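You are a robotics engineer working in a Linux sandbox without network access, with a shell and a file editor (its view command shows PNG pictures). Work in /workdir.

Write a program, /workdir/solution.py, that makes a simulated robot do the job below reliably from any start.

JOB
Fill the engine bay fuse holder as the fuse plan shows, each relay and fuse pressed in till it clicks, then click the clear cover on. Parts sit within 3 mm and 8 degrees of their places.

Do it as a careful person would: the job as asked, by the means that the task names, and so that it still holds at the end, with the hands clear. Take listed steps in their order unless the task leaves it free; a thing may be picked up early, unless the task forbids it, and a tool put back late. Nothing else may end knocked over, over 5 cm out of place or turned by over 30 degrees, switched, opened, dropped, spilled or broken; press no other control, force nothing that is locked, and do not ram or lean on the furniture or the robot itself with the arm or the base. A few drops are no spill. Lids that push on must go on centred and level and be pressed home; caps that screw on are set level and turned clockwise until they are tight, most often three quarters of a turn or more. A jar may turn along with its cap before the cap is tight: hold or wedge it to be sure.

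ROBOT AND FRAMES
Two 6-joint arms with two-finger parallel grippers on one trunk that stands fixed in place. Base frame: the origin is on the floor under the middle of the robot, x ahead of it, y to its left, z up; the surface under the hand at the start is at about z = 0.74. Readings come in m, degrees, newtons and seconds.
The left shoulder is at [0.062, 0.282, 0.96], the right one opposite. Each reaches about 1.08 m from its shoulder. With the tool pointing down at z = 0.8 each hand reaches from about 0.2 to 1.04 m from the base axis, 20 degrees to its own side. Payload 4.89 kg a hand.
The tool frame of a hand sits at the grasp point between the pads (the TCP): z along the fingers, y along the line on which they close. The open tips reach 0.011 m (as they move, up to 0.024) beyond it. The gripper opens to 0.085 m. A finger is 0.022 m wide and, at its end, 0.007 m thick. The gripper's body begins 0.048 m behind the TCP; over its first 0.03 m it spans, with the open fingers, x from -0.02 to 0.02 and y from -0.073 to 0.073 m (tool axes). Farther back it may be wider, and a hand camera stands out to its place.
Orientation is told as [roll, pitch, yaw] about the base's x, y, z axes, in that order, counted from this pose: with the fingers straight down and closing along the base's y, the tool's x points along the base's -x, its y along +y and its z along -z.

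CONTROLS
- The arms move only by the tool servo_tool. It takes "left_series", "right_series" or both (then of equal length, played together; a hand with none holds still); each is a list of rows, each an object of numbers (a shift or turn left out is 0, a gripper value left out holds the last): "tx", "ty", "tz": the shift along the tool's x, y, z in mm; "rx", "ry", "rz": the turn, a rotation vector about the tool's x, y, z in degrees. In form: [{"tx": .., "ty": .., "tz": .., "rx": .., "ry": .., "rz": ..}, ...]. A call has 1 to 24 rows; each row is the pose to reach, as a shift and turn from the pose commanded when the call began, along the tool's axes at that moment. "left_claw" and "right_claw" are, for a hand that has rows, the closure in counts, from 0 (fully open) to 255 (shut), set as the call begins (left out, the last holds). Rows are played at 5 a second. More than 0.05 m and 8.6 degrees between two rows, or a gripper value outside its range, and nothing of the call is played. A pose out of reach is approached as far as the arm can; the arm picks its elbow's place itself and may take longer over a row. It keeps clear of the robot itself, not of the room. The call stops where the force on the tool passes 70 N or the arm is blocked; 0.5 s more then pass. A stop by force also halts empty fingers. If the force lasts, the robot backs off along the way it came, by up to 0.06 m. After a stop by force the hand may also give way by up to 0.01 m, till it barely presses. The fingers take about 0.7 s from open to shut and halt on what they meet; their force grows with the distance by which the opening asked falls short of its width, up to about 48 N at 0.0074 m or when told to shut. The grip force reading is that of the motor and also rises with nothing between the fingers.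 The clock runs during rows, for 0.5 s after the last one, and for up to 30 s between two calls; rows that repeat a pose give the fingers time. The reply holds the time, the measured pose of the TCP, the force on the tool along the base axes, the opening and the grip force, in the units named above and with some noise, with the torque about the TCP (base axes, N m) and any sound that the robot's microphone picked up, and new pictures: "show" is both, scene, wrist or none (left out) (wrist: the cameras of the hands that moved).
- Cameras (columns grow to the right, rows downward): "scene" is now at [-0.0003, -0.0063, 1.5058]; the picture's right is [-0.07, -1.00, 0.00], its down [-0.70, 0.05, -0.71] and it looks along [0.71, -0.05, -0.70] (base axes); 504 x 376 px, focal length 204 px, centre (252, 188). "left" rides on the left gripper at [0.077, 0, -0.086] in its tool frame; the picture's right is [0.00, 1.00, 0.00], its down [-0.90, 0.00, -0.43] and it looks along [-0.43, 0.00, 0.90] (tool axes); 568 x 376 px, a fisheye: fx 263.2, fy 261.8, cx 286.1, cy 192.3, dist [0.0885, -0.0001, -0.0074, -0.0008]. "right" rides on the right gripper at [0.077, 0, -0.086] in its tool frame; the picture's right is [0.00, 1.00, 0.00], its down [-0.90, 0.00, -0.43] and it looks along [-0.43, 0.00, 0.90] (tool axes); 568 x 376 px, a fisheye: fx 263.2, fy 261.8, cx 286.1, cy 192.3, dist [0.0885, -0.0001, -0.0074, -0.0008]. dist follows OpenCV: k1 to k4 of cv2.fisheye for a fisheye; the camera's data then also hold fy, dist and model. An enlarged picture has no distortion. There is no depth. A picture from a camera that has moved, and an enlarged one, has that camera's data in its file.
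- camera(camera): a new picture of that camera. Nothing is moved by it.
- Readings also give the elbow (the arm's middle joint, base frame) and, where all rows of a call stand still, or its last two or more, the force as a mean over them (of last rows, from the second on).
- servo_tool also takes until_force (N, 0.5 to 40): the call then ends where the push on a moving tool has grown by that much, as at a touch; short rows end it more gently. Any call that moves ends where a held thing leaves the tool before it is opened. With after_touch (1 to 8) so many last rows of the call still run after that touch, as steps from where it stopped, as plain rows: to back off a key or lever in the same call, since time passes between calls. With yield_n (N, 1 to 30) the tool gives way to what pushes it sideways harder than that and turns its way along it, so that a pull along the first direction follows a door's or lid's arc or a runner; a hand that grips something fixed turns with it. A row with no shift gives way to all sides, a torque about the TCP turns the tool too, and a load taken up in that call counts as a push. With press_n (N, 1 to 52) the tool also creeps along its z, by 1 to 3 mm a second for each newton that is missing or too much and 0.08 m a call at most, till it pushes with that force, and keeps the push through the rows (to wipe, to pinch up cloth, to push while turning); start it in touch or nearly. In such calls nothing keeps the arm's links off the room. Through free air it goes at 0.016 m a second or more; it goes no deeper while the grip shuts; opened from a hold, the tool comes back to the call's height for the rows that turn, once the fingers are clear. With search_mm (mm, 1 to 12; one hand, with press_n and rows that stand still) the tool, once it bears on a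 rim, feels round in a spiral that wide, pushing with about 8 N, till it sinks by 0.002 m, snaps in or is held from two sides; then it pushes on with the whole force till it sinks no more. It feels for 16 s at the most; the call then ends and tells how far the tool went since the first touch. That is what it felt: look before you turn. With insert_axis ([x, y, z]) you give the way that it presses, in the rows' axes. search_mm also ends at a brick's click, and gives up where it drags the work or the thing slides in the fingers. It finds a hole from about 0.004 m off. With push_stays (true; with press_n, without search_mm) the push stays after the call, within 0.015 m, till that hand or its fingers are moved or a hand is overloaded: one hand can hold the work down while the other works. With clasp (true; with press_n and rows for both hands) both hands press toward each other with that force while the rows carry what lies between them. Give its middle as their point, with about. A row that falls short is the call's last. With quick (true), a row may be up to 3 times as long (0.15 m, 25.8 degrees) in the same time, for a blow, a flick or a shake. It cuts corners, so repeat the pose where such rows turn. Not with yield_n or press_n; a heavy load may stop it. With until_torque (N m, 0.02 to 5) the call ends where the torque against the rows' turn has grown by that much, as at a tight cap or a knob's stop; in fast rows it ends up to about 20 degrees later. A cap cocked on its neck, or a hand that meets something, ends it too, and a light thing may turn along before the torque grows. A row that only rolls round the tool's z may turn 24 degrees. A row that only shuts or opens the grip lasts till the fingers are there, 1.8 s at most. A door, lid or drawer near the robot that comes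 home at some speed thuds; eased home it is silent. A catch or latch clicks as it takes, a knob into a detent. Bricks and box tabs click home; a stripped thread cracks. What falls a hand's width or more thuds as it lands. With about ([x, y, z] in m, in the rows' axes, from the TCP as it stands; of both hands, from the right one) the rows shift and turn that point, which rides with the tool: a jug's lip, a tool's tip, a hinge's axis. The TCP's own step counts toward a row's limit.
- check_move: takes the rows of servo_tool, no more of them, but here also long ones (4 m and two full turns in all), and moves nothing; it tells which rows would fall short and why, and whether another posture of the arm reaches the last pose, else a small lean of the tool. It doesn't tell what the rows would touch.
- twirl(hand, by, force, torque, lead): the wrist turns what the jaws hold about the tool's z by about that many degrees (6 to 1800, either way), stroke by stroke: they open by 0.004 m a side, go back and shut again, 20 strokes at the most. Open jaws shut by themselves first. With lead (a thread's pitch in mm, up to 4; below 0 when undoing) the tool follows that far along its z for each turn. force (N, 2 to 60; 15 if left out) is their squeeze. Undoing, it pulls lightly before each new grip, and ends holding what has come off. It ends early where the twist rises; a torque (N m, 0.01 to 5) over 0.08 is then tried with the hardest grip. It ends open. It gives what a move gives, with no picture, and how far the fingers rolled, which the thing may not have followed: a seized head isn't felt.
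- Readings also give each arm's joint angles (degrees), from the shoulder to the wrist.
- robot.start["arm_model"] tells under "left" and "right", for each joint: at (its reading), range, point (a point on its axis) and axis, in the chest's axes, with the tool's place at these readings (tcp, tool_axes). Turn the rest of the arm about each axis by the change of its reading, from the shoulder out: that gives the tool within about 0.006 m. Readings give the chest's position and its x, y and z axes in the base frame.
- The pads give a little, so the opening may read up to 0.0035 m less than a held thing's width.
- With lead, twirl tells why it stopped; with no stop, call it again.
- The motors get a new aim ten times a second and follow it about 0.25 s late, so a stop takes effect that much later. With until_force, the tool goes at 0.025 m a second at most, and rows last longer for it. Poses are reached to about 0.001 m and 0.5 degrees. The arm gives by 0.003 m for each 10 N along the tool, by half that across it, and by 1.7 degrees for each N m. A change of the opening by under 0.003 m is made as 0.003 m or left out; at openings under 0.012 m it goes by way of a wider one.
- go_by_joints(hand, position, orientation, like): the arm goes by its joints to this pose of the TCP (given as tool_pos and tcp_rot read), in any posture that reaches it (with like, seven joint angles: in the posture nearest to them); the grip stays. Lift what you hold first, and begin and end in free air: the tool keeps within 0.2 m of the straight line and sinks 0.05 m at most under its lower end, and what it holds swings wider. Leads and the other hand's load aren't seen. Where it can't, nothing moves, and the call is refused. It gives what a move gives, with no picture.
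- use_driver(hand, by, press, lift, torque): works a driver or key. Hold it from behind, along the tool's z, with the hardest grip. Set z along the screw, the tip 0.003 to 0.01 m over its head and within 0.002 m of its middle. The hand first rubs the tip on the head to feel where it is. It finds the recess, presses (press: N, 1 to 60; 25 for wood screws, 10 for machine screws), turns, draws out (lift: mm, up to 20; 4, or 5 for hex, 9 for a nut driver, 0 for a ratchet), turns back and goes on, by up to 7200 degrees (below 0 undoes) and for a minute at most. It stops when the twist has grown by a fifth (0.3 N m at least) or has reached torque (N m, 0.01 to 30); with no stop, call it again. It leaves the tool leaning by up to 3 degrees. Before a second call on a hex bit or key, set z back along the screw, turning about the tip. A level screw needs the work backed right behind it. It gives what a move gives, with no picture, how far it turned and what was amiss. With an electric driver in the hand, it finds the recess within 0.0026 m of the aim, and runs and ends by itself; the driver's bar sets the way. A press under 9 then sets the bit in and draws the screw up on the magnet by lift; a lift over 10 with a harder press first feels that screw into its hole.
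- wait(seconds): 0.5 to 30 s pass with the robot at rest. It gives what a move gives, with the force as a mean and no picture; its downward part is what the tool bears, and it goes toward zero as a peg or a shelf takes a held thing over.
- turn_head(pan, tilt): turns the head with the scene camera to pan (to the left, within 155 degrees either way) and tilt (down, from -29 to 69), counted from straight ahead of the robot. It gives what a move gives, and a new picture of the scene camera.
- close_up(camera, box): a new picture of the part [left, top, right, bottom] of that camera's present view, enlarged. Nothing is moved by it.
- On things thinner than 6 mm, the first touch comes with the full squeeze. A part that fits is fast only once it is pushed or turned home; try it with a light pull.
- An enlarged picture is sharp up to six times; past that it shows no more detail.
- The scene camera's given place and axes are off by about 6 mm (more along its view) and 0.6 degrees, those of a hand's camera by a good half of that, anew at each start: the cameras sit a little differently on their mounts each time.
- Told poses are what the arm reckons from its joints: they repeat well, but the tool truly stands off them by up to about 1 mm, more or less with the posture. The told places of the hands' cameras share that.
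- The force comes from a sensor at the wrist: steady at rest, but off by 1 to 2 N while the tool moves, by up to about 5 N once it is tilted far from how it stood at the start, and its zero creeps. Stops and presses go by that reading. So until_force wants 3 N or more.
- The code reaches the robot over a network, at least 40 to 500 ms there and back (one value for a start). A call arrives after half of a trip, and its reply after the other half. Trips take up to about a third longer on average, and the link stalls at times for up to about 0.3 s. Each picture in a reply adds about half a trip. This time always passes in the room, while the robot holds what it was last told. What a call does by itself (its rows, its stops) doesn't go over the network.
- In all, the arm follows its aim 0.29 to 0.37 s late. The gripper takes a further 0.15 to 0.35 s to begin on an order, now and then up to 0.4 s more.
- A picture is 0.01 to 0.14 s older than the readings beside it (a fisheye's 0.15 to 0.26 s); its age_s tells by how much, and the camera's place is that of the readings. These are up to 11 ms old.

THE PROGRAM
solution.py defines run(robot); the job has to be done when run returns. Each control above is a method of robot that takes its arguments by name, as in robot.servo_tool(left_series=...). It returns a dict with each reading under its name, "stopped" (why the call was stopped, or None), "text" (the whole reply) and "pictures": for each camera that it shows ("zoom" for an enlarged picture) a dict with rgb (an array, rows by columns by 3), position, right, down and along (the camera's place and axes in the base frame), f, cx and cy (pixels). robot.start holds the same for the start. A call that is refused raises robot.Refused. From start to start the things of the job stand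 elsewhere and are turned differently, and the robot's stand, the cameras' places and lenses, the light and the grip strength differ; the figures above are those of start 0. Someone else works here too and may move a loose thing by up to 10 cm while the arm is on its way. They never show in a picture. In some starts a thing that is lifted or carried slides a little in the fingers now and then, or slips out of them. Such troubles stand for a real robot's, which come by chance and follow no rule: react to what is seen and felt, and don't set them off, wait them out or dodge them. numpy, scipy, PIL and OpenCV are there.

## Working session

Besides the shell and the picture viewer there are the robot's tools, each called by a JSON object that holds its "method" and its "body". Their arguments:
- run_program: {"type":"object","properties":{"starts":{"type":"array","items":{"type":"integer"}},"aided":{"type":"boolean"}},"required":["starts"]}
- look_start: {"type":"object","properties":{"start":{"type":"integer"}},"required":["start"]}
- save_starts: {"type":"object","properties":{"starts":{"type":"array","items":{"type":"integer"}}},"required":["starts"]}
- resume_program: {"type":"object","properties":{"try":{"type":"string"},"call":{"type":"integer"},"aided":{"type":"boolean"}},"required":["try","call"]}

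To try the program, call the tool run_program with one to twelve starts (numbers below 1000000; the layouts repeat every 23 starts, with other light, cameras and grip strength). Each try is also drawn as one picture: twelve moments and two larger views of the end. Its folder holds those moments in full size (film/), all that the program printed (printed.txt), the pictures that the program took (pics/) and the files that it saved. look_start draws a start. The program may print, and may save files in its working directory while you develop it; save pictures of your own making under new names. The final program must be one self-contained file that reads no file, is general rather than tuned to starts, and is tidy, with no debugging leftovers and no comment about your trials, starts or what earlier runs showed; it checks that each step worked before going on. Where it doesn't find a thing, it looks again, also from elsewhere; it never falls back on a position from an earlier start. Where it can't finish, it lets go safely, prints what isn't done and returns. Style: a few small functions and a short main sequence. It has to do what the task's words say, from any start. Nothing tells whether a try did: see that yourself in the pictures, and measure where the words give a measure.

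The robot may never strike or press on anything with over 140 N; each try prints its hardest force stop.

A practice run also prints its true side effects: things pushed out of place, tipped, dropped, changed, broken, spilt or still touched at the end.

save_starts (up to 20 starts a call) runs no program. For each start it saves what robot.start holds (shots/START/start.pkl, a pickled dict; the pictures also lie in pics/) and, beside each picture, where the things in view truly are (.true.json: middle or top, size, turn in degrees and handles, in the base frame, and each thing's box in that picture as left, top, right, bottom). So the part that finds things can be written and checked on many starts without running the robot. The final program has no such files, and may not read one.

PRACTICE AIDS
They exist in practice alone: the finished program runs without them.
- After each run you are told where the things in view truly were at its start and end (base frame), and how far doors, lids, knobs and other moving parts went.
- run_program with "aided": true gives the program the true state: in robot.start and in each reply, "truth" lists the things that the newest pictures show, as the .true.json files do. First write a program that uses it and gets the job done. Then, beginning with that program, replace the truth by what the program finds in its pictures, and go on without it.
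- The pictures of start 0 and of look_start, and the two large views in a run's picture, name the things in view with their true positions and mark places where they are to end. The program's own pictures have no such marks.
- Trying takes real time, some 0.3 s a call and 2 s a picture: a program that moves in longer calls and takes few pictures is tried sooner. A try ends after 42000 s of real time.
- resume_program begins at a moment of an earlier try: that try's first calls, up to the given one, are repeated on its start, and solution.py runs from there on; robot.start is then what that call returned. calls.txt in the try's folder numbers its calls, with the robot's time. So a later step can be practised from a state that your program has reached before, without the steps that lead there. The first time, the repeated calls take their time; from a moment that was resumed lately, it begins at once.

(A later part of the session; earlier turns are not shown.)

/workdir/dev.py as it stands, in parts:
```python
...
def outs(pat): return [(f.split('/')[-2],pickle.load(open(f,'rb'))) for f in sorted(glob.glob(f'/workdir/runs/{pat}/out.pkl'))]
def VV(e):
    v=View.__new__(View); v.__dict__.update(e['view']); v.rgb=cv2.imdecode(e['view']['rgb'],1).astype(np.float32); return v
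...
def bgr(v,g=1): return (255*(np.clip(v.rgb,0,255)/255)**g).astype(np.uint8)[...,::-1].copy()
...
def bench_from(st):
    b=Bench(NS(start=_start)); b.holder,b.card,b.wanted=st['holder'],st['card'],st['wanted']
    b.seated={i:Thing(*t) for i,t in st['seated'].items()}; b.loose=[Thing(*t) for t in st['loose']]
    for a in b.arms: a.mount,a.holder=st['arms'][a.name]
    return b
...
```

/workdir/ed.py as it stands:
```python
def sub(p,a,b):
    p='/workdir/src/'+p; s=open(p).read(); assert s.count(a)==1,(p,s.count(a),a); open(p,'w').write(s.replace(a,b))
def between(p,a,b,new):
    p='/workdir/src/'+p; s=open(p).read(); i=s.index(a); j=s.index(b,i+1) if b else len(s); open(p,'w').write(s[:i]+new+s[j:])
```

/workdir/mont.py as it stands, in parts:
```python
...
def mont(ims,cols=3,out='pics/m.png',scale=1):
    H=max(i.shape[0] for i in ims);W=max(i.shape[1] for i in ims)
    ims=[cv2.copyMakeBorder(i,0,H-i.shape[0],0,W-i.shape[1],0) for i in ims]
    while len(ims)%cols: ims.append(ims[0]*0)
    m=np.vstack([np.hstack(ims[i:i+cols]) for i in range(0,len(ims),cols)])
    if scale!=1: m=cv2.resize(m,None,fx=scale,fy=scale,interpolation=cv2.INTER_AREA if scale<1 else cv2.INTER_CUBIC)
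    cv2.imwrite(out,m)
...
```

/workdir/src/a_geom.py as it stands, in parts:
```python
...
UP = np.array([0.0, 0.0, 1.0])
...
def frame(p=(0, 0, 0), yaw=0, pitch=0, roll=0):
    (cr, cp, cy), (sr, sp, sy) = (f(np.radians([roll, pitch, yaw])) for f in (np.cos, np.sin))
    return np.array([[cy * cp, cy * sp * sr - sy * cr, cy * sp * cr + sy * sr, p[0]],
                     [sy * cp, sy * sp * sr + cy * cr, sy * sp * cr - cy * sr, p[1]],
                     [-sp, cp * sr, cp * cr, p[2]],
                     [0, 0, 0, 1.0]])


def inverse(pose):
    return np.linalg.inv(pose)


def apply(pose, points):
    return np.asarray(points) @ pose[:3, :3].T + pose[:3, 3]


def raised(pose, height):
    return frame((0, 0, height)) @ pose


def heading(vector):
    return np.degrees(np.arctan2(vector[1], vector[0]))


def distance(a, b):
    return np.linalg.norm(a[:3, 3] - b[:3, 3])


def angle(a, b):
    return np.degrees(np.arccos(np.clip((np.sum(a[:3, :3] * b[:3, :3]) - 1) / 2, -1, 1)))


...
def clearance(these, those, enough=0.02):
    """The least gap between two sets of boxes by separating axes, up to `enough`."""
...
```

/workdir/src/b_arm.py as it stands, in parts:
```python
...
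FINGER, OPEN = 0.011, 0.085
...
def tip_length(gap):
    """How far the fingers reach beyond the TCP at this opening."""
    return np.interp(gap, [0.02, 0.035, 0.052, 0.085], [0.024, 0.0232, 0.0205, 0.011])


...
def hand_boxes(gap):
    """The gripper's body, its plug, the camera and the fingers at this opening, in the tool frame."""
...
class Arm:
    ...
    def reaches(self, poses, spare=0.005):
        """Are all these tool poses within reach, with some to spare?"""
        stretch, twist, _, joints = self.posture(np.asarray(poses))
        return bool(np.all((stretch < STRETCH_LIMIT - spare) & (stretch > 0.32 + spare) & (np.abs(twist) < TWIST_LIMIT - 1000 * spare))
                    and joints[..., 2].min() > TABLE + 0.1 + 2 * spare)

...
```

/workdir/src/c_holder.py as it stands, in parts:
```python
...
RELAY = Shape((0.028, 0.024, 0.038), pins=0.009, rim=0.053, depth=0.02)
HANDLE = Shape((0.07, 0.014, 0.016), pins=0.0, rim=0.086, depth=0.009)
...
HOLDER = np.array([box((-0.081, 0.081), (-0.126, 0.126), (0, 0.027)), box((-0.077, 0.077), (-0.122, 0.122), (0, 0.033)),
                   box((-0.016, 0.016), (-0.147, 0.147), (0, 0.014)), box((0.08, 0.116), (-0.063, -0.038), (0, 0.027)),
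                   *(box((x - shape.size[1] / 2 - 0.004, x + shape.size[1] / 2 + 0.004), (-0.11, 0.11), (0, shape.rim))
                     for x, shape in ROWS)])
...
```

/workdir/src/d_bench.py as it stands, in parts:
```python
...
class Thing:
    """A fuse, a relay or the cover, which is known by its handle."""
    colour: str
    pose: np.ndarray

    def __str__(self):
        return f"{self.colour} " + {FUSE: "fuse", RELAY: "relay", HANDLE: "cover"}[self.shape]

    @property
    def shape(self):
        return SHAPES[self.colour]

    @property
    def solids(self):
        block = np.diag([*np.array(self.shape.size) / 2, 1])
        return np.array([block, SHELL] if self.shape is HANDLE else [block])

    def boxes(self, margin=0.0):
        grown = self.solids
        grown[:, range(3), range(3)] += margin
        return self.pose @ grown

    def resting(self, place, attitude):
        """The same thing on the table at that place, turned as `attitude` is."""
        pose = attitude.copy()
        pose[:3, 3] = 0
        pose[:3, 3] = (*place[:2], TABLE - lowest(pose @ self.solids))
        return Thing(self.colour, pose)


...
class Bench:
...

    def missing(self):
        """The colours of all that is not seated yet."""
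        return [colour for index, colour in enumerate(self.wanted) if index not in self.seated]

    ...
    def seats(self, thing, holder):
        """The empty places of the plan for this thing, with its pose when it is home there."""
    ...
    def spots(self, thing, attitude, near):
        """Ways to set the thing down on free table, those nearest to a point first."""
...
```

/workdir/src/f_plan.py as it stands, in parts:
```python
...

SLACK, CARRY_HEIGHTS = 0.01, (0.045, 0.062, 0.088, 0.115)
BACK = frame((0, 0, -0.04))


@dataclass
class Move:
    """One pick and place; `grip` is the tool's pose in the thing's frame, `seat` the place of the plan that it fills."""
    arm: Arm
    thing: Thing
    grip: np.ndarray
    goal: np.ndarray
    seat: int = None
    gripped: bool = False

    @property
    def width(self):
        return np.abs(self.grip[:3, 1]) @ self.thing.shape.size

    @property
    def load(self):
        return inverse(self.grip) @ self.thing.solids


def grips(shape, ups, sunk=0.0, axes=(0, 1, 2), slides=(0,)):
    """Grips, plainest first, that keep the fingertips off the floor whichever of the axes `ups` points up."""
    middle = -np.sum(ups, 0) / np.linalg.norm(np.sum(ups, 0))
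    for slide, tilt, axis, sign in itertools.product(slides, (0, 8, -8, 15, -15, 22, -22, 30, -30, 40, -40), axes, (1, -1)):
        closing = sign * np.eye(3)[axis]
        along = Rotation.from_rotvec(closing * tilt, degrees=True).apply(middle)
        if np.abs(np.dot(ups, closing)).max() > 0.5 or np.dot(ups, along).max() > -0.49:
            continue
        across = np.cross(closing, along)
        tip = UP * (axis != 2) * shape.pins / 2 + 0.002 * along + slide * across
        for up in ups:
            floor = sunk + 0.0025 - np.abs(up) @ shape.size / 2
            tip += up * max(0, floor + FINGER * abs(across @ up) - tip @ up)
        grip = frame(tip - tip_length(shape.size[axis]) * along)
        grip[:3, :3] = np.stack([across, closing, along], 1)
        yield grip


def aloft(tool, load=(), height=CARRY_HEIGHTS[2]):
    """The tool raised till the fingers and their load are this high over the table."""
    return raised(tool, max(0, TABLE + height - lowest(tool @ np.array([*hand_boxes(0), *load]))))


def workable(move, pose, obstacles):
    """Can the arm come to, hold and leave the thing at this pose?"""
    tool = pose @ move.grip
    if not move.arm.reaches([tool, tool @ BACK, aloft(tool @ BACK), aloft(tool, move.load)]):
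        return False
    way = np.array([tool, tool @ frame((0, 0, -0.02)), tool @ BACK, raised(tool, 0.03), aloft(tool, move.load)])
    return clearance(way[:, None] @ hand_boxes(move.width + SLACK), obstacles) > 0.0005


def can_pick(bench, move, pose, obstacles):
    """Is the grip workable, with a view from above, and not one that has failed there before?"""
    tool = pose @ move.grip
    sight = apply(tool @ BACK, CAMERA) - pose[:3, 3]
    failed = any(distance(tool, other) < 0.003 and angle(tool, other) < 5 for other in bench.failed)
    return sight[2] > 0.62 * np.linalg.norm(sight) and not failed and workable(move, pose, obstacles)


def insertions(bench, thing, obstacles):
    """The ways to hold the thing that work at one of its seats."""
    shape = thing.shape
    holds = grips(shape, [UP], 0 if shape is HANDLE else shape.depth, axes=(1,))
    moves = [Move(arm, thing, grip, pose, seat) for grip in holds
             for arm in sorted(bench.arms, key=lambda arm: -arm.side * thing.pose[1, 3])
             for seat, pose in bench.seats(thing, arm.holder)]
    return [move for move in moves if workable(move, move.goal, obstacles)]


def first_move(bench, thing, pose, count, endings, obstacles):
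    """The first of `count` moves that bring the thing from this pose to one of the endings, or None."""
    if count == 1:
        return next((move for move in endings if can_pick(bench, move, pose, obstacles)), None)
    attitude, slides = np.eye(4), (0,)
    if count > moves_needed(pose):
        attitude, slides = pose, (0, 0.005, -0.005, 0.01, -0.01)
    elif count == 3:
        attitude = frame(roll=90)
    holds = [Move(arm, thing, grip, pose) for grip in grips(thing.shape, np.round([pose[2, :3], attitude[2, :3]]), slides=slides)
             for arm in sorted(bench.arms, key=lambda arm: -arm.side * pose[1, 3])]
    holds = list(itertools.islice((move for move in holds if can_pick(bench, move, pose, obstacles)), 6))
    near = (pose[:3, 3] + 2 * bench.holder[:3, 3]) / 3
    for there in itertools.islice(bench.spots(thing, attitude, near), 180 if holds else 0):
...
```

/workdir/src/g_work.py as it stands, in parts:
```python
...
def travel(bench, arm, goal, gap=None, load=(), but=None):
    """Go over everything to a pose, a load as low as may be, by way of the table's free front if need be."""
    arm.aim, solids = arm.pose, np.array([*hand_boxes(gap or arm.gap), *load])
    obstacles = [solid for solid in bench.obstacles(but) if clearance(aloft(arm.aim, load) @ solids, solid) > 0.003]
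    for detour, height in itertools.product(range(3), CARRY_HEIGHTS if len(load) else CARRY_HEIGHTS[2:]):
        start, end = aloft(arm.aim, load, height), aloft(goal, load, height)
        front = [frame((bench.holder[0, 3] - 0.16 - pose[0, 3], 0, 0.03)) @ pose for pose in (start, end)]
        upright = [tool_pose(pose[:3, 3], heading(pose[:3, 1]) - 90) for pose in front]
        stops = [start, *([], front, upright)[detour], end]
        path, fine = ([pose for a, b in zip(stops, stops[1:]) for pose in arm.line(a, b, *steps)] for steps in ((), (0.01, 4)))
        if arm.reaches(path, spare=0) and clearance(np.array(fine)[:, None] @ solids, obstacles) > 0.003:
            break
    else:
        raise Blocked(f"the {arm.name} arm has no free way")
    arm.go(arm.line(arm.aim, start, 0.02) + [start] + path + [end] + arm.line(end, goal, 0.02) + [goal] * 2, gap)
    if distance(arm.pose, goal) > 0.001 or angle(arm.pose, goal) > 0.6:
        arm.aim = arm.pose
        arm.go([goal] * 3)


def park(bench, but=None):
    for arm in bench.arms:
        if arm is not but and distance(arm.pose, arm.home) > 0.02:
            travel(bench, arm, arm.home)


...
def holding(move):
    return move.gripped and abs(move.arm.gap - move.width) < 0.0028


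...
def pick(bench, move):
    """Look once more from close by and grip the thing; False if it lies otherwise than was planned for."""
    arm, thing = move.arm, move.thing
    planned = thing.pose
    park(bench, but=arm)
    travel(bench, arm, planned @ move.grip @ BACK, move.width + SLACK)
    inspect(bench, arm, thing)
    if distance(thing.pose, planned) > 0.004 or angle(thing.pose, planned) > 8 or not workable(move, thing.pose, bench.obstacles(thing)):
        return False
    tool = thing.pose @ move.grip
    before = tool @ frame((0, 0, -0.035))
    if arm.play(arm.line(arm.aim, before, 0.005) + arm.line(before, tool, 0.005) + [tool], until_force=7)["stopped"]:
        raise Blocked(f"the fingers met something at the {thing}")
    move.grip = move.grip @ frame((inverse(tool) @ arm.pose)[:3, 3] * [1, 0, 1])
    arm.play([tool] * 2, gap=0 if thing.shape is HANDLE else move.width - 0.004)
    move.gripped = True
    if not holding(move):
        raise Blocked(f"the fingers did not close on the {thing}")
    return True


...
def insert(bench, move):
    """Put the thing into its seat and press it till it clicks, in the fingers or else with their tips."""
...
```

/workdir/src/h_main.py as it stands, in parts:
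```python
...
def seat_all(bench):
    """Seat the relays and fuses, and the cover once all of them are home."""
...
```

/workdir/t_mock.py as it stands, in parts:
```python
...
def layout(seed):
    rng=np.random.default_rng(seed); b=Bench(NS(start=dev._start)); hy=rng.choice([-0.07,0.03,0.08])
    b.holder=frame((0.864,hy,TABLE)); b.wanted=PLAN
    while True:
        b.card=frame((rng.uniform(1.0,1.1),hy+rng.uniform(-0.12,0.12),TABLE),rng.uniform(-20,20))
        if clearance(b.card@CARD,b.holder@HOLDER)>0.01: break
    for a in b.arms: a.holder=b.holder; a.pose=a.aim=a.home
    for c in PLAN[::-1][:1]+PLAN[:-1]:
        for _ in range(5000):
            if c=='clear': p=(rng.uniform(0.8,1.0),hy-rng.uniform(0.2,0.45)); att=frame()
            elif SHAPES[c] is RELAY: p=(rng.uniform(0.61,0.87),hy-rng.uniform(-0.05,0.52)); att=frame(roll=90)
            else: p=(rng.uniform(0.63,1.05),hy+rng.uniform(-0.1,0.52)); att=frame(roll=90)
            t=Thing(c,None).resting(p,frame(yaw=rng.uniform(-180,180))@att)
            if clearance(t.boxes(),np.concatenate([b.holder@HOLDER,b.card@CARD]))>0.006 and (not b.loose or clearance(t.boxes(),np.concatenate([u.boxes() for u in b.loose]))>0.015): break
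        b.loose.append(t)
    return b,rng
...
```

```bash
cd /workdir && grep -n "MISHAP\|survey\|STOP\|THUD" runs/017_start11/log.txt | cut -c1-260; echo; grep -n "MISHAP\|survey\|STOP\|THUD" runs/017_start8/log.txt | cut -c1-260; echo;  grep -n "MISHAP\|survey\|STOP\|THUD" runs/017_start0/log.txt | cut -c1-260; ls runs/017_start11 runs/017_start11/film
```

```text
3:54 survey 19 of 19
8:94 l pink I10 0 | s 1.22 | seen 0.7 1 | STOP 99 stopped in row 14 (left hand): the held thing left the tool; | MISHAP
9:147 survey 17 of 18
12:161 l yellow I9 0 | s 1.28 | seen 0.5 1 | low 11.3 g 0.0 | p14 11.1  | STOP 169 stopped in row 6 (left hand): it sank and bears again, or is | srch 4.3  | p24 0.4 *
17:223 l green T 45 | s 1.25 | seen 1.0 0 | low 14.2 g 0.0 | low -3.4 g 0.0 | MISHAP
18:280 survey 14 of 15
28:361 l yellow T 53 | s 1.25 | seen 0.7 0 | STOP 367 stopped in row 13 (left hand): the held thing left the tool; | short 367 [-35. 163.  -1.] 132.7 34 at [0.705 0.402 0.813] | MISHAP
29:418 survey 11 of 12
32:423 l yellow T 45 | s 1.29 | seen 0.5 0 | ERR 0.4 180 | STOP 429 stopped in row 16 (left hand): the held thing left the tool; | short 429 [ -5. 123.   1.] 157.5 47 at [0.729 0.37  0.813] | MISHAP
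33:475 survey 11 of 12
37:494 l grey S 0 | off 7.3 0.1 | s 1.14 1.14 | seen 2.0 2 | STOP 499 stopped in row 8 (left hand): the held thing left the tool;  | short 499 [ 20. -38.   3.] 36.3 16 at [0.744 0.042 0.818] | MISHAP
38:546 survey 10 of 11
46:608 l red S 0 | s 1.16 | seen 0.4 1 | STOP 613 stopped in row 13 (left hand): the held thing left the tool; | short 613 [22. 54.  3.] 29.8 20 at [0.746 0.284 0.815] | MISHAP
47:658 survey 8 of 9
54:711 l pink S 15 | off 10.9 0.1 | s | MISHAP
55:short 751 [-3.  3. -1.] 0.3 25 at [0.901 0.035 1.043] | 760 survey 6 of 7
56:760 l pink S 15 | s | MISHAP
57:815 survey 6 of 7
58:815 l pink S 15 | s | MISHAP
59:869 survey 6 of 7
73:998 l green T 45 | s 1.26 | seen 0.6 0 | STOP 1004 stopped in row 8 (left hand): the held thing left the tool;  | low 10.8 g -3.2 | MISHAP
74:short 1044 [ 2. -2. -3.] 0.5 25 at [0.907 0.03  1.041] | 1052 survey 3 of 4

3:55 survey 19 of 19
7:87 r yellow I9 0 | s 1.30 | seen 1.2 0 | low 17.1 g -0.2 | p14 16.5  | STOP 97 stopped in row 6 (right hand): it sank and bears again, or i | srch 11.1  | low -25.1 g -0.2 | MISHAP
8:126 survey 18 of 18
9:126 r yellow I9 0 | s 1.30 | seen 2.5 3 | low 8.4 g -0.2 | p14 8.4  | srch 8.1  | short 138 [ 4. -1. -6.] 0.7 26 at [ 0.658 -0.005  0.813] | low -38.2 g -0.2 | MISHAP
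10:166 survey 18 of 18
19:241 r grey I4 15 | s 1.06 1.06 | seen 1.4 1 | STOP 247 stopped in row 12 (right hand): the held thing left the tool | short 247 [-8. -1. 26.] 0.3 17 at [ 0.904 -0.082  0.876] | MISHAP
20:273 survey 15 of 15
23:284 r orange I3 22 | s 1.31 | seen 3.4 0 | STOP 293 stopped in row 15 (right hand): the held thing left the tool | short 293 [-33.  -1.   4.] 0.2 43 at [ 0.879 -0.048  0.854] | MISHAP
24:319 survey 15 of 15
29:344 r grey T 45 | s 1.16 1.16 | seen 0.7 1 | STOP 349 stopped in row 23 (right hand): the held thing left the tool | short 349 [  8. -54.  -0.] 67.8 35 at [ 0.74  -0.138  0.82 ] | MISHAP
30:375 survey 14 of 14
53:591 r black S 15 | off 6.4 0.5 | s 1.21 1.21 | seen 0.9 3 | STOP 596 stopped in row 6 (right hand): the held thing left the tool; | short 596 [ 186. -110.    9.] 87.2 51 at [ 0.904 -0.18   0.823] | MISHAP
54:621 survey 6 of 6
58:637 l pink T 53 | s 1.18 | seen 1.3 0 | STOP 643 stopped in row 21 (left hand): the held thing left the tool; | short 643 [23. 70. -0.] 106.7 38 at [0.756 0.115 0.813] | MISHAP
59:667 survey 6 of 6
79:843 r clear I18 8 | s 1.24 | seen 0.9 0 | low 8.1 g -0.1 | p14 7.9  | STOP 853 stopped in row 6 (right hand): it sank and bears again, or i | srch 8.9  | low -19.4 g -0.1 | MISHAP
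80:878 survey 1 of 1

3:52 survey 19 of 19
6:75 r blue T 37 | s | MISHAP
7:102 survey 18 of 18
12:132 r blue I8 0 | s 1.27 | seen 0.2 0 | STOP 137 stopped in row 17 (right hand): the held thing left the tool | short 137 [-72.  -6.  -3.] 49.1 27 at [ 0.79  -0.059  0.828] | MISHAP
13:163 survey 17 of 17
28:292 l red T 45 | s 1.29 | seen 0.5 1 | STOP 301 stopped in row 5 (left hand): the held thing left the tool;  | low 24.2 g -3.2 | MISHAP
29:324 survey 12 of 12
runs/017_start11:
calls.txt
film
film.png
log.txt
out.pkl
pics
printed.txt
solution.py

runs/017_start11/film:
00_0s.png
01_56s.png
02_117s.png
03_258s.png
04_426s.png
05_664s.png
06_921s.png
07_1137s.png
08_1400s.png
09_1911s.png
10_2354s.png
11_2802s.png
```

```bash
cd /workdir && cat t_look.py t_show.py; cat > /tmp/a.py <<'E'
import sys; sys.path.insert(0,'/workdir')
from dev import *
(name,L),=outs('017_start11')
ims=[]
for e in L:
    if e['tag']=='survey' and 100<e['n']<125 or e['tag']=='inspect' and 711<e['n']<820:
        v=VV(e); im=bgr(v,0.8); cv2.putText(im,f"{e['tag']} {e['n']} {e['arm']}",(10,25),0,0.8,(0,255,255),2); ims.append(im); print(e['tag'],e['n'],im.shape)
mont(ims,3)
E
python3 /tmp/a.py; cat mont.py
```

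```text
from dev import *
# usage: t_look.py run:call ...   shows the inspect pictures at or after these calls
ims=[]
for a in sys.argv[1:]:
    r,c=a.split(':'); L=outs(r)[0][1]
    e=next(e for e in L if e['tag']=='inspect' and e['n']>=int(c)); v=VV(e); im=bgr(v,0.8)
    for col,p in e['known']: draw(im,v,p@body(Thing(col,p).shape),(255,0,255))
    for col,p,s in e['found']:
        draw(im,v,p@body(Thing(col,p).shape)); cv2.line(im,*[tuple(q.astype(int)) for q in v.project(apply(p,[(0,0,0),(0,0,.03)]))],(0,255,0))
    im=cv2.resize(im,None,fx=400/max(im.shape),fy=400/max(im.shape)); cv2.putText(im,a[-10:]+' '+str([round(float(f[2]),2) for f in e['found']]),(2,14),0,0.5,(255,255,255)); ims.append(im)
mont(ims,4)
from dev import *
n,L=outs(sys.argv[1])[0]
ims=[bgr(VV(e)) for e in L if e['tag'] in sys.argv[2].split(',')]
print([i.shape for i in ims])
mont(ims[:int(sys.argv[4]) if len(sys.argv)>4 else 12],int(sys.argv[3]))
survey 103 (568, 568, 3)
survey 106 (568, 568, 3)
survey 108 (568, 568, 3)
survey 111 (568, 568, 3)
survey 116 (568, 568, 3)
survey 119 (568, 568, 3)
survey 122 (568, 568, 3)
inspect 713 (568, 568, 3)
inspect 766 (568, 568, 3)
import cv2,glob,numpy as np,sys
def mont(ims,cols=3,out='pics/m.png',scale=1):
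    H=max(i.shape[0] for i in ims);W=max(i.shape[1] for i in ims)
    ims=[cv2.copyMakeBorder(i,0,H-i.shape[0],0,W-i.shape[1],0) for i in ims]
    while len(ims)%cols: ims.append(ims[0]*0)
    m=np.vstack([np.hstack(ims[i:i+cols]) for i in range(0,len(ims),cols)])
    if scale!=1: m=cv2.resize(m,None,fx=scale,fy=scale,interpolation=cv2.INTER_AREA if scale<1 else cv2.INTER_CUBIC)
    cv2.imwrite(out,m)
if __name__=='__main__':
    d=sys.argv[1]
    if d=='last': d=sorted(glob.glob('runs/*'))[-1]
    fs=sorted(f for f in glob.glob(d+'/pics/*.png') if '/000_' not in f)
    a,b=(int(sys.argv[2]),int(sys.argv[3])) if len(sys.argv)>3 else (0,99)
    fs=fs[a:b]; print([f.split('/')[-1] for f in fs])
    mont([cv2.imread(f) for f in fs],int(sys.argv[4]) if len(sys.argv)>4 else 3,scale=float(sys.argv[5]) if len(sys.argv)>5 else 1)
```

View /workdir/pics/m.png

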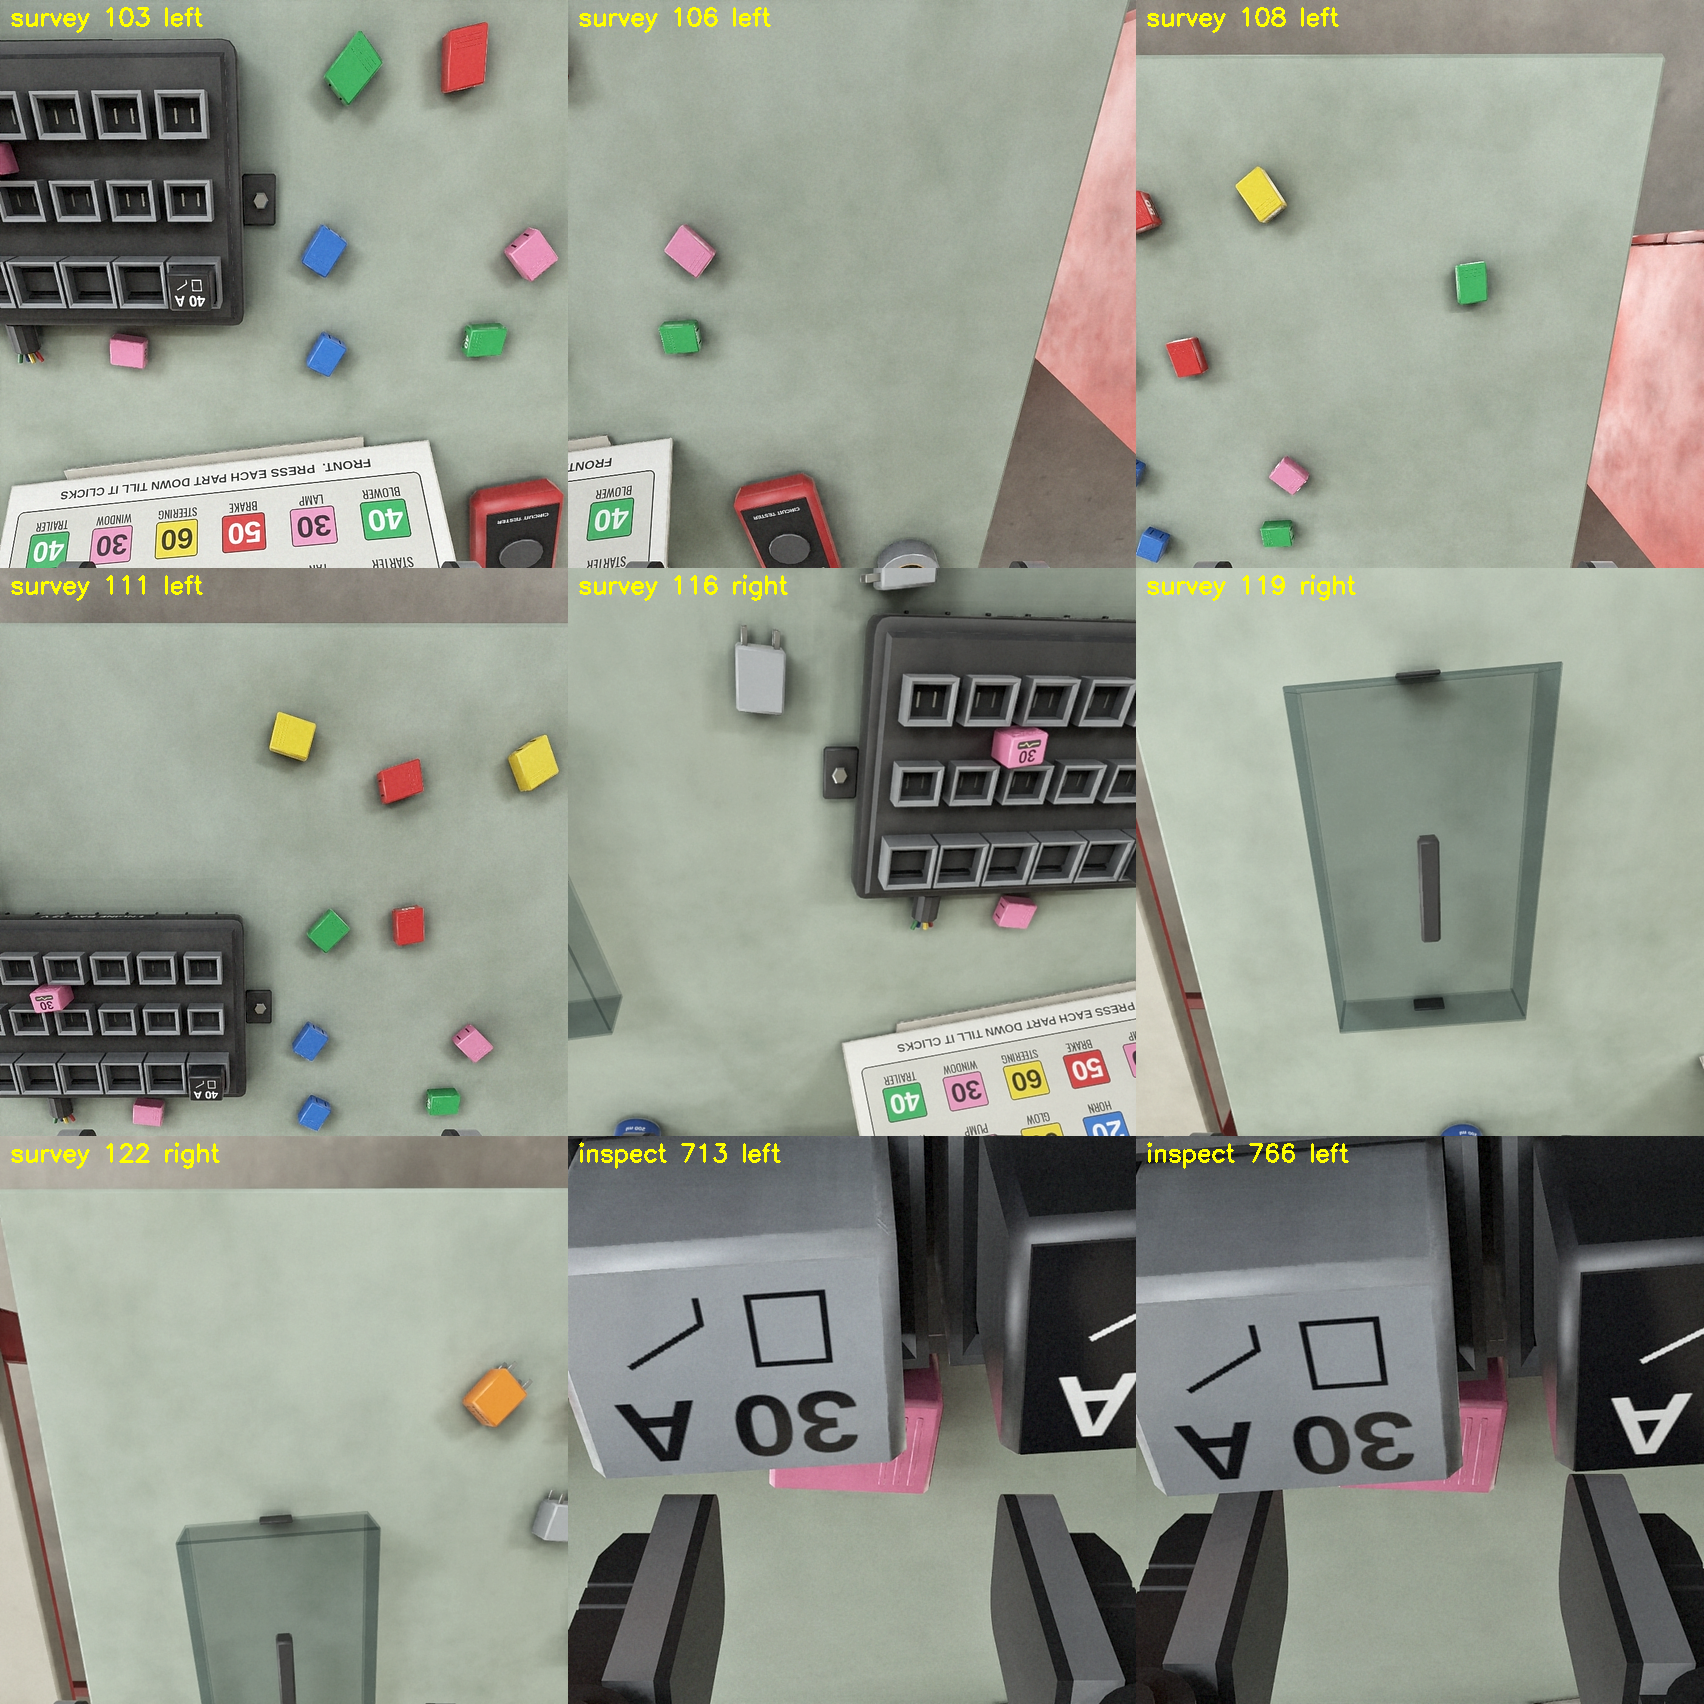

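```bash
cd /workdir && cp -r src /tmp/src_017 && cat > /tmp/e1.py <<'E'
import sys; sys.path.insert(0,'/workdir')
from ed import *
# ---- planning
between('f_plan.py','SLACK, CARRY','def aloft','''SLACK, CARRY_HEIGHTS = 0.01, (0.045, 0.062, 0.088, 0.115)
BACK = frame((0, 0, -0.04))
SQUARE_ON = np.array([sign * axis for axis in np.eye(3) for sign in (1, -1)])
ACROSS_THICKNESS = SQUARE_ON[2:4]


@dataclass
class Move:
    """One pick and place; `grip` is the tool's pose in the thing's frame, `seat` the place of the plan that it fills."""
    arm: Arm
    thing: Thing
    grip: np.ndarray
    goal: np.ndarray
    seat: int = None
    gripped: bool = False

    @property
    def width(self):
        return round(np.abs(self.grip[:3, 1]) @ self.thing.shape.size, 4)

    @property
    def least_width(self):
        """A thing that is gripped askew may turn till one of its faces lies flat on the pad."""
        return min(side for side, share in zip(self.thing.shape.size, self.grip[:3, 1]) if abs(share) > 0.05)

    @property
    def load(self):
        return inverse(self.grip) @ self.thing.solids


def grips(shape, ups, closings, sunk=0.0, slide=0.0):
    """Grips, plainest first, that keep the fingertips off the floor whichever of the directions `ups` points up."""
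    middle = -np.sum(ups, 0) / np.linalg.norm(np.sum(ups, 0))
    for tilt, closing in itertools.product((0, 8, -8, 15, -15, 22, -22, 30, -30, 40, -40), closings):
        along = middle * np.cos(np.radians(tilt)) + np.cross(closing, middle) * np.sin(np.radians(tilt))
        if np.abs(np.dot(ups, closing)).max() > 0.5 or np.dot(ups, along).max() > -0.49:
            continue
        across = np.cross(closing, along)
        tip = UP * (abs(closing[2]) < 0.99) * shape.pins / 2 + 0.002 * along + slide * across
        for up in ups:
            floor = sunk + 0.0025 - np.abs(up) @ shape.size / 2
            tip += up * max(0, floor + FINGER * abs(across @ up) - tip @ up)
        grip = frame(tip - tip_length(np.abs(closing) @ shape.size) * along)
        grip[:3, :3] = np.stack([across, closing, along], 1)
        yield grip


def any_grips(thing):
    """Grips from above on a thing that lies anyhow: deep and square ones first, then shallow and skewed ones."""
    shape, up = thing.shape, thing.pose[2, :3]
    if shape is HANDLE:
        yield from grips(shape, [UP], ACROSS_THICKNESS)
        return
    level = np.cross(up, np.eye(3)[np.abs(up).argmin()])
    closings = Rotation.from_rotvec(np.outer(np.arange(0, 360, 15), up), degrees=True).apply(level / np.linalg.norm(level))
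    skews = np.round(np.degrees(np.arccos(np.clip(np.abs(closings).max(1), 0, 1))) / 15)
    height = np.abs(up) @ shape.size
    depths = np.arange(height / 2 + 0.002, 0.004, -0.003) if thing.astray else [height]
    for depth, skew, slide in itertools.product(depths, range(5), (0, 0.004, -0.004, 0.008, -0.008)):
        yield from grips(shape, [up], closings[skews == skew], max(0, height - depth - 0.0025), slide)


''')
between('f_plan.py','def workable',None,'''def workable(move, pose, obstacles):
    """Can the arm come to, hold and leave the thing at this pose?"""
    tool = pose @ move.grip
    if not move.arm.reaches([tool, tool @ BACK, aloft(tool @ BACK), aloft(tool, move.load)]):
        return False
    way = np.array([tool, tool @ frame((0, 0, -0.02)), tool @ BACK, raised(tool, 0.03), aloft(tool, move.load)])
    return (clearance(tool @ hand_boxes(move.least_width), obstacles, 0.001) > 0.0005
            and clearance(way[:, None] @ hand_boxes(move.width + SLACK), obstacles, 0.001) > 0.0005)


def can_pick(bench, move, pose, obstacles):
    """Is the grip workable, and not one that has failed there before?"""
    tool = pose @ move.grip
    return workable(move, pose, obstacles) and not any(distance(tool, old) < 0.003 and angle(tool, old) < 5 for old in bench.failed)


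def insertions(bench, thing, obstacles):
    """The ways to hold the thing that work at one of its seats."""
    shape = thing.shape
    holds = grips(shape, [UP], ACROSS_THICKNESS, 0 if shape is HANDLE else shape.depth)
    moves = [Move(arm, thing, grip, pose, seat) for grip in holds for arm in bench.nearest_arms(thing.pose)
             for seat, pose in bench.seats(thing, arm.holder)]
    return [move for move in moves if workable(move, move.goal, obstacles)]


def regrips(bench, thing, pose, holds, attitude, obstacles):
    """Moves that take the thing from this pose by one of the grips and set it on free table in this attitude."""
    moves = (Move(arm, thing, grip, pose) for grip in holds for arm in bench.nearest_arms(pose))
    moves = list(itertools.islice((move for move in moves if can_pick(bench, move, pose, obstacles)), 6))
    for there in itertools.islice(bench.spots(thing, attitude, (pose[:3, 3] + 2 * bench.holder[:3, 3]) / 3), 180 if moves else 0):
        yield from itertools.islice((replace(move, goal=there.pose) for move in moves if workable(move, there.pose, obstacles)), 1)


def shortest_start(bench, thing, pose, endings, obstacles):
    """The first of the fewest moves that bring the thing from this pose to one of the endings, or None."""
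    if quarter_turns(pose) == 0:
        return next((move for move in endings if can_pick(bench, move, pose, obstacles)), None)
    attitude = np.eye(4) if quarter_turns(pose) == 1 else frame(roll=90)
    holds = grips(thing.shape, np.round([pose[2, :3], attitude[2, :3]]), SQUARE_ON)
    return next((move for move in regrips(bench, thing, pose, holds, attitude, obstacles)
                 if shortest_start(bench, thing, move.goal, endings, obstacles)), None)


def shift(bench, thing, endings, obstacles):
    """A move that only brings the thing to a better place, or None."""
    attitude = np.eye(4) if thing.shape is HANDLE else thing.pose
    return next((move for move in regrips(bench, thing, thing.pose, any_grips(thing), attitude, obstacles)
                 if thing.astray or shortest_start(bench, thing, move.goal, endings, obstacles)), None)


def quarter_turns(pose):
    """How often a thing has to be tipped over to stand upright."""
    return round(1 - pose[2, 2])


def rank(bench, thing):
    """What lies on the holder goes first, then what a filled holder would hem in, then the relays, then the fuses."""
    x, y, _ = apply(inverse(bench.holder), thing.pose[:3, 3])
    hemmed_in = (x > 0.03 and abs(y) < 0.25) or clearance(thing.boxes(), bench.holder @ HOLDER, 0.025) < 0.025
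    return 0 if thing.astray else 1 if hemmed_in else 2 if thing.shape is RELAY else 3


def next_move(bench, things):
    """The next move for the most urgent thing that can be moved, or None."""
    front = bench.holder @ frame((-0.2, 0, 0))
    options = [(thing, direct) for thing in things for direct in (True, False) if not (direct and thing.astray)]
    options.sort(key=lambda o: (rank(bench, o[0]), not o[1], quarter_turns(o[0].pose), distance(o[0].pose, front)))
    for thing, direct in options:
        obstacles = bench.obstacles(thing)
        endings = insertions(bench, thing, obstacles)
        move = shortest_start(bench, thing, thing.pose, endings, obstacles) if direct else shift(bench, thing, endings, obstacles)
        if move:
            return move
    return None
''')
sub('d_bench.py','''    """A fuse, a relay or the cover, which is known by its handle."""
    colour: str
    pose: np.ndarray
''','''    """A fuse, a relay or the cover, which is known by its handle; `astray` if it has fallen onto the holder."""
    colour: str
    pose: np.ndarray
    astray: bool = False
''')
sub('d_bench.py','''    def missing(self):''','''    def nearest_arms(self, pose):
        return self.arms if pose[1, 3] > 0 else self.arms[::-1]

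    def missing(self):''')
sub('g_work.py','''    return move.gripped and abs(move.arm.gap - move.width) < 0.0028''','''    return move.gripped and move.least_width - 0.0028 < move.arm.gap < move.width + 0.0028''')
sub('g_work.py','for detour, height in itertools.product(range(3), CARRY_HEIGHTS if len(load) else CARRY_HEIGHTS[2:]):','for height, detour in itertools.product(CARRY_HEIGHTS if len(load) else CARRY_HEIGHTS[2:], range(3)):')
sub('g_work.py','gap=0 if thing.shape is HANDLE else move.width - 0.004','gap=0 if thing.shape is HANDLE else move.least_width - 0.004')
E
python3 /tmp/e1.py && cat > t_real.py <<'E'
# replays the planner on the layouts as first surveyed in logged runs
from t_mock import *
import t_mock
for pat in sys.argv[1:]:
  for name,L in outs(pat):
    e=next(e for e in L if e['tag']=='bench'); b=bench_from(e)
    for a in b.arms: a.pose=a.aim=a.home
    RNG[:]=[np.random.default_rng(0)]; N[0]=0; t=time.time()
    try: seat_all(b); park(b)
    except Blocked as e: print('STOP',e)
    print(name,N[0],round(time.time()-t),'ok' if not b.missing() else ('STUCK',b.holder[1,3],[(u.colour,u.pose[:2,3].round(3).tolist(),round(heading(u.pose[:,0]))) for u in b.loose]),flush=True)
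E
timeout 550 python3 t_real.py '017_*' '016_start[1235]'
```

```text
017_start0 43 3 ok
017_start10 45 3 ok
017_start11 45 3 ok
017_start24 42 3 ok
017_start28 41 2 ok
017_start4 46 3 ok
017_start6 41 2 ok
017_start7 43 2 ok
017_start8 41 2 ok
017_start9 43 2 ok
016_start1 45 4 ok
016_start2 43 3 ok
016_start3 43 2 ok
016_start5 41 2 ok
```

```bash
cd /workdir && sed -i 's/hy=rng.choice(\[-0.07,0.03,0.08\])/hy=rng.choice([-0.07,-0.02,0.03,0.08,0.13])/; s/np.concatenate(\[b.holder@HOLDER,b.card@CARD\]))>0.006/np.concatenate([b.holder@HOLDER,b.card@CARD]))>0.002/' t_mock.py && (timeout 560 python3 t_mock.py 0 60 > /tmp/m1.txt & timeout 560 python3 t_mock.py 60 120 > /tmp/m2.txt; wait); cat /tmp/m1.txt /tmp/m2.txt | grep -c " ok"; cat /tmp/m1.txt /tmp/m2.txt | grep -v " ok" | cut -c1-250
```

```text
104
3 39 17 ('STUCK', np.float64(0.13), [('clear', [0.819, -0.178], -8), ('red', [0.991, 0.109], -73)])
Looking again: the left arm has no free way.
Looking again: the left arm has no free way.
Looking again: the left arm has no free way.
Looking again: the left arm has no free way.
Looking again: the left arm has no free way.
Looking again: the left arm has no free way.
Looking again: the left arm has no free way.
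Looking again: the left arm has no free way.
Looking again: the left arm has no free way.
17 39 19 ('STUCK', np.float64(0.08), [('clear', [0.843, -0.216], -26), ('pink', [0.972, 0.063], -31)])
19 40 22 ('STUCK', np.float64(0.03), [('clear', [0.862, -0.35], 101), ('green', [0.978, 0.018], 80)])
20 41 2 ('STUCK', np.float64(0.13), [('clear', [0.928, -0.138], -71)])
21 37 20 ('STUCK', np.float64(-0.02), [('clear', [0.926, -0.465], -28), ('green', [0.98, -0.102], 175)])
28 40 21 ('STUCK', np.float64(0.08), [('clear', [0.81, -0.202], 135), ('pink', [0.977, 0.077], 146)])
33 37 19 ('STUCK', np.float64(0.13), [('clear', [0.918, -0.16], 92), ('green', [0.981, 0.109], -122)])
Looking again: the left arm has no free way.
Looking again: the left arm has no free way.
Looking again: the left arm has no free way.
Looking again: the left arm has no free way.
Looking again: the left arm has no free way.
Looking again: the left arm has no free way.
Looking again: the left arm has no free way.
Looking again: the left arm has no free way.
Looking again: the left arm has no free way.
Looking again: the left arm has no free way.
Looking again: the left arm has no free way.
Looking again: the left arm has no free way.
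Looking again: the left arm has no free way.
48 38 21 ('STUCK', np.float64(-0.07), [('clear', [0.93, -0.486], 32), ('blue', [0.971, -0.163], -133)])
50 39 16 ('STUCK', np.float64(0.08), [('clear', [0.847, -0.282], -157), ('yellow', [1.045, -0.004], -108)])
Looking again: the left arm has no free way.
Looking again: the left arm has no free way.
Looking again: the left arm has no free way.
Looking again: the right arm has no free way.
Looking again: the left arm has no free way.
Looking again: the left arm has no free way.
77 40 21 ('STUCK', np.float64(-0.07), [('clear', [0.864, -0.368], 108), ('red', [0.981, -0.151], -93)])
Looking again: the left arm has no free way.
Looking again: the left arm has no free way.
82 40 20 ('STUCK', np.float64(0.08), [('clear', [0.882, -0.355], -99), ('blue', [0.983, -0.007], -16)])
84 37 18 ('STUCK', np.float64(0.08), [('clear', [0.845, -0.304], 54), ('yellow', [0.979, -0.013], -83)])
Looking again: the left arm has no free way.
Looking again: the left arm has no free way.
Looking again: the left arm has no free way.
Looking again: the left arm has no free way.
Looking again: the left arm has no free way.
Looking again: the left arm has no free way.
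Looking again: the left arm has no free way.
Looking again: the left arm has no free way.
Looking again: the left arm has no free way.
Looking again: the left arm has no free way.
Looking again: the left arm has no free way.
Looking again: the left arm has no free way.
86 52 4 ('STUCK', np.float64(0.13), [('clear', [0.874, -0.268], 165), ('red', [1.035, 0.634], 29)])
88 40 21 ('STUCK', np.float64(0.03), [('clear', [0.863, -0.222], -158), ('red', [0.966, 0.021], -82)])
89 39 22 ('STUCK', np.float64(0.13), [('clear', [0.908, -0.295], 100), ('pink', [0.963, 0.039], 100)])
96 37 20 ('STUCK', np.float64(0.13), [('clear', [0.906, -0.241], -147), ('pink', [0.963, 0.044], 98)])
Looking again: the right arm has no free way.
Looking again: the left arm has no free way.
Looking again: the left arm has no free way.
Looking again: the left arm has no free way.
```

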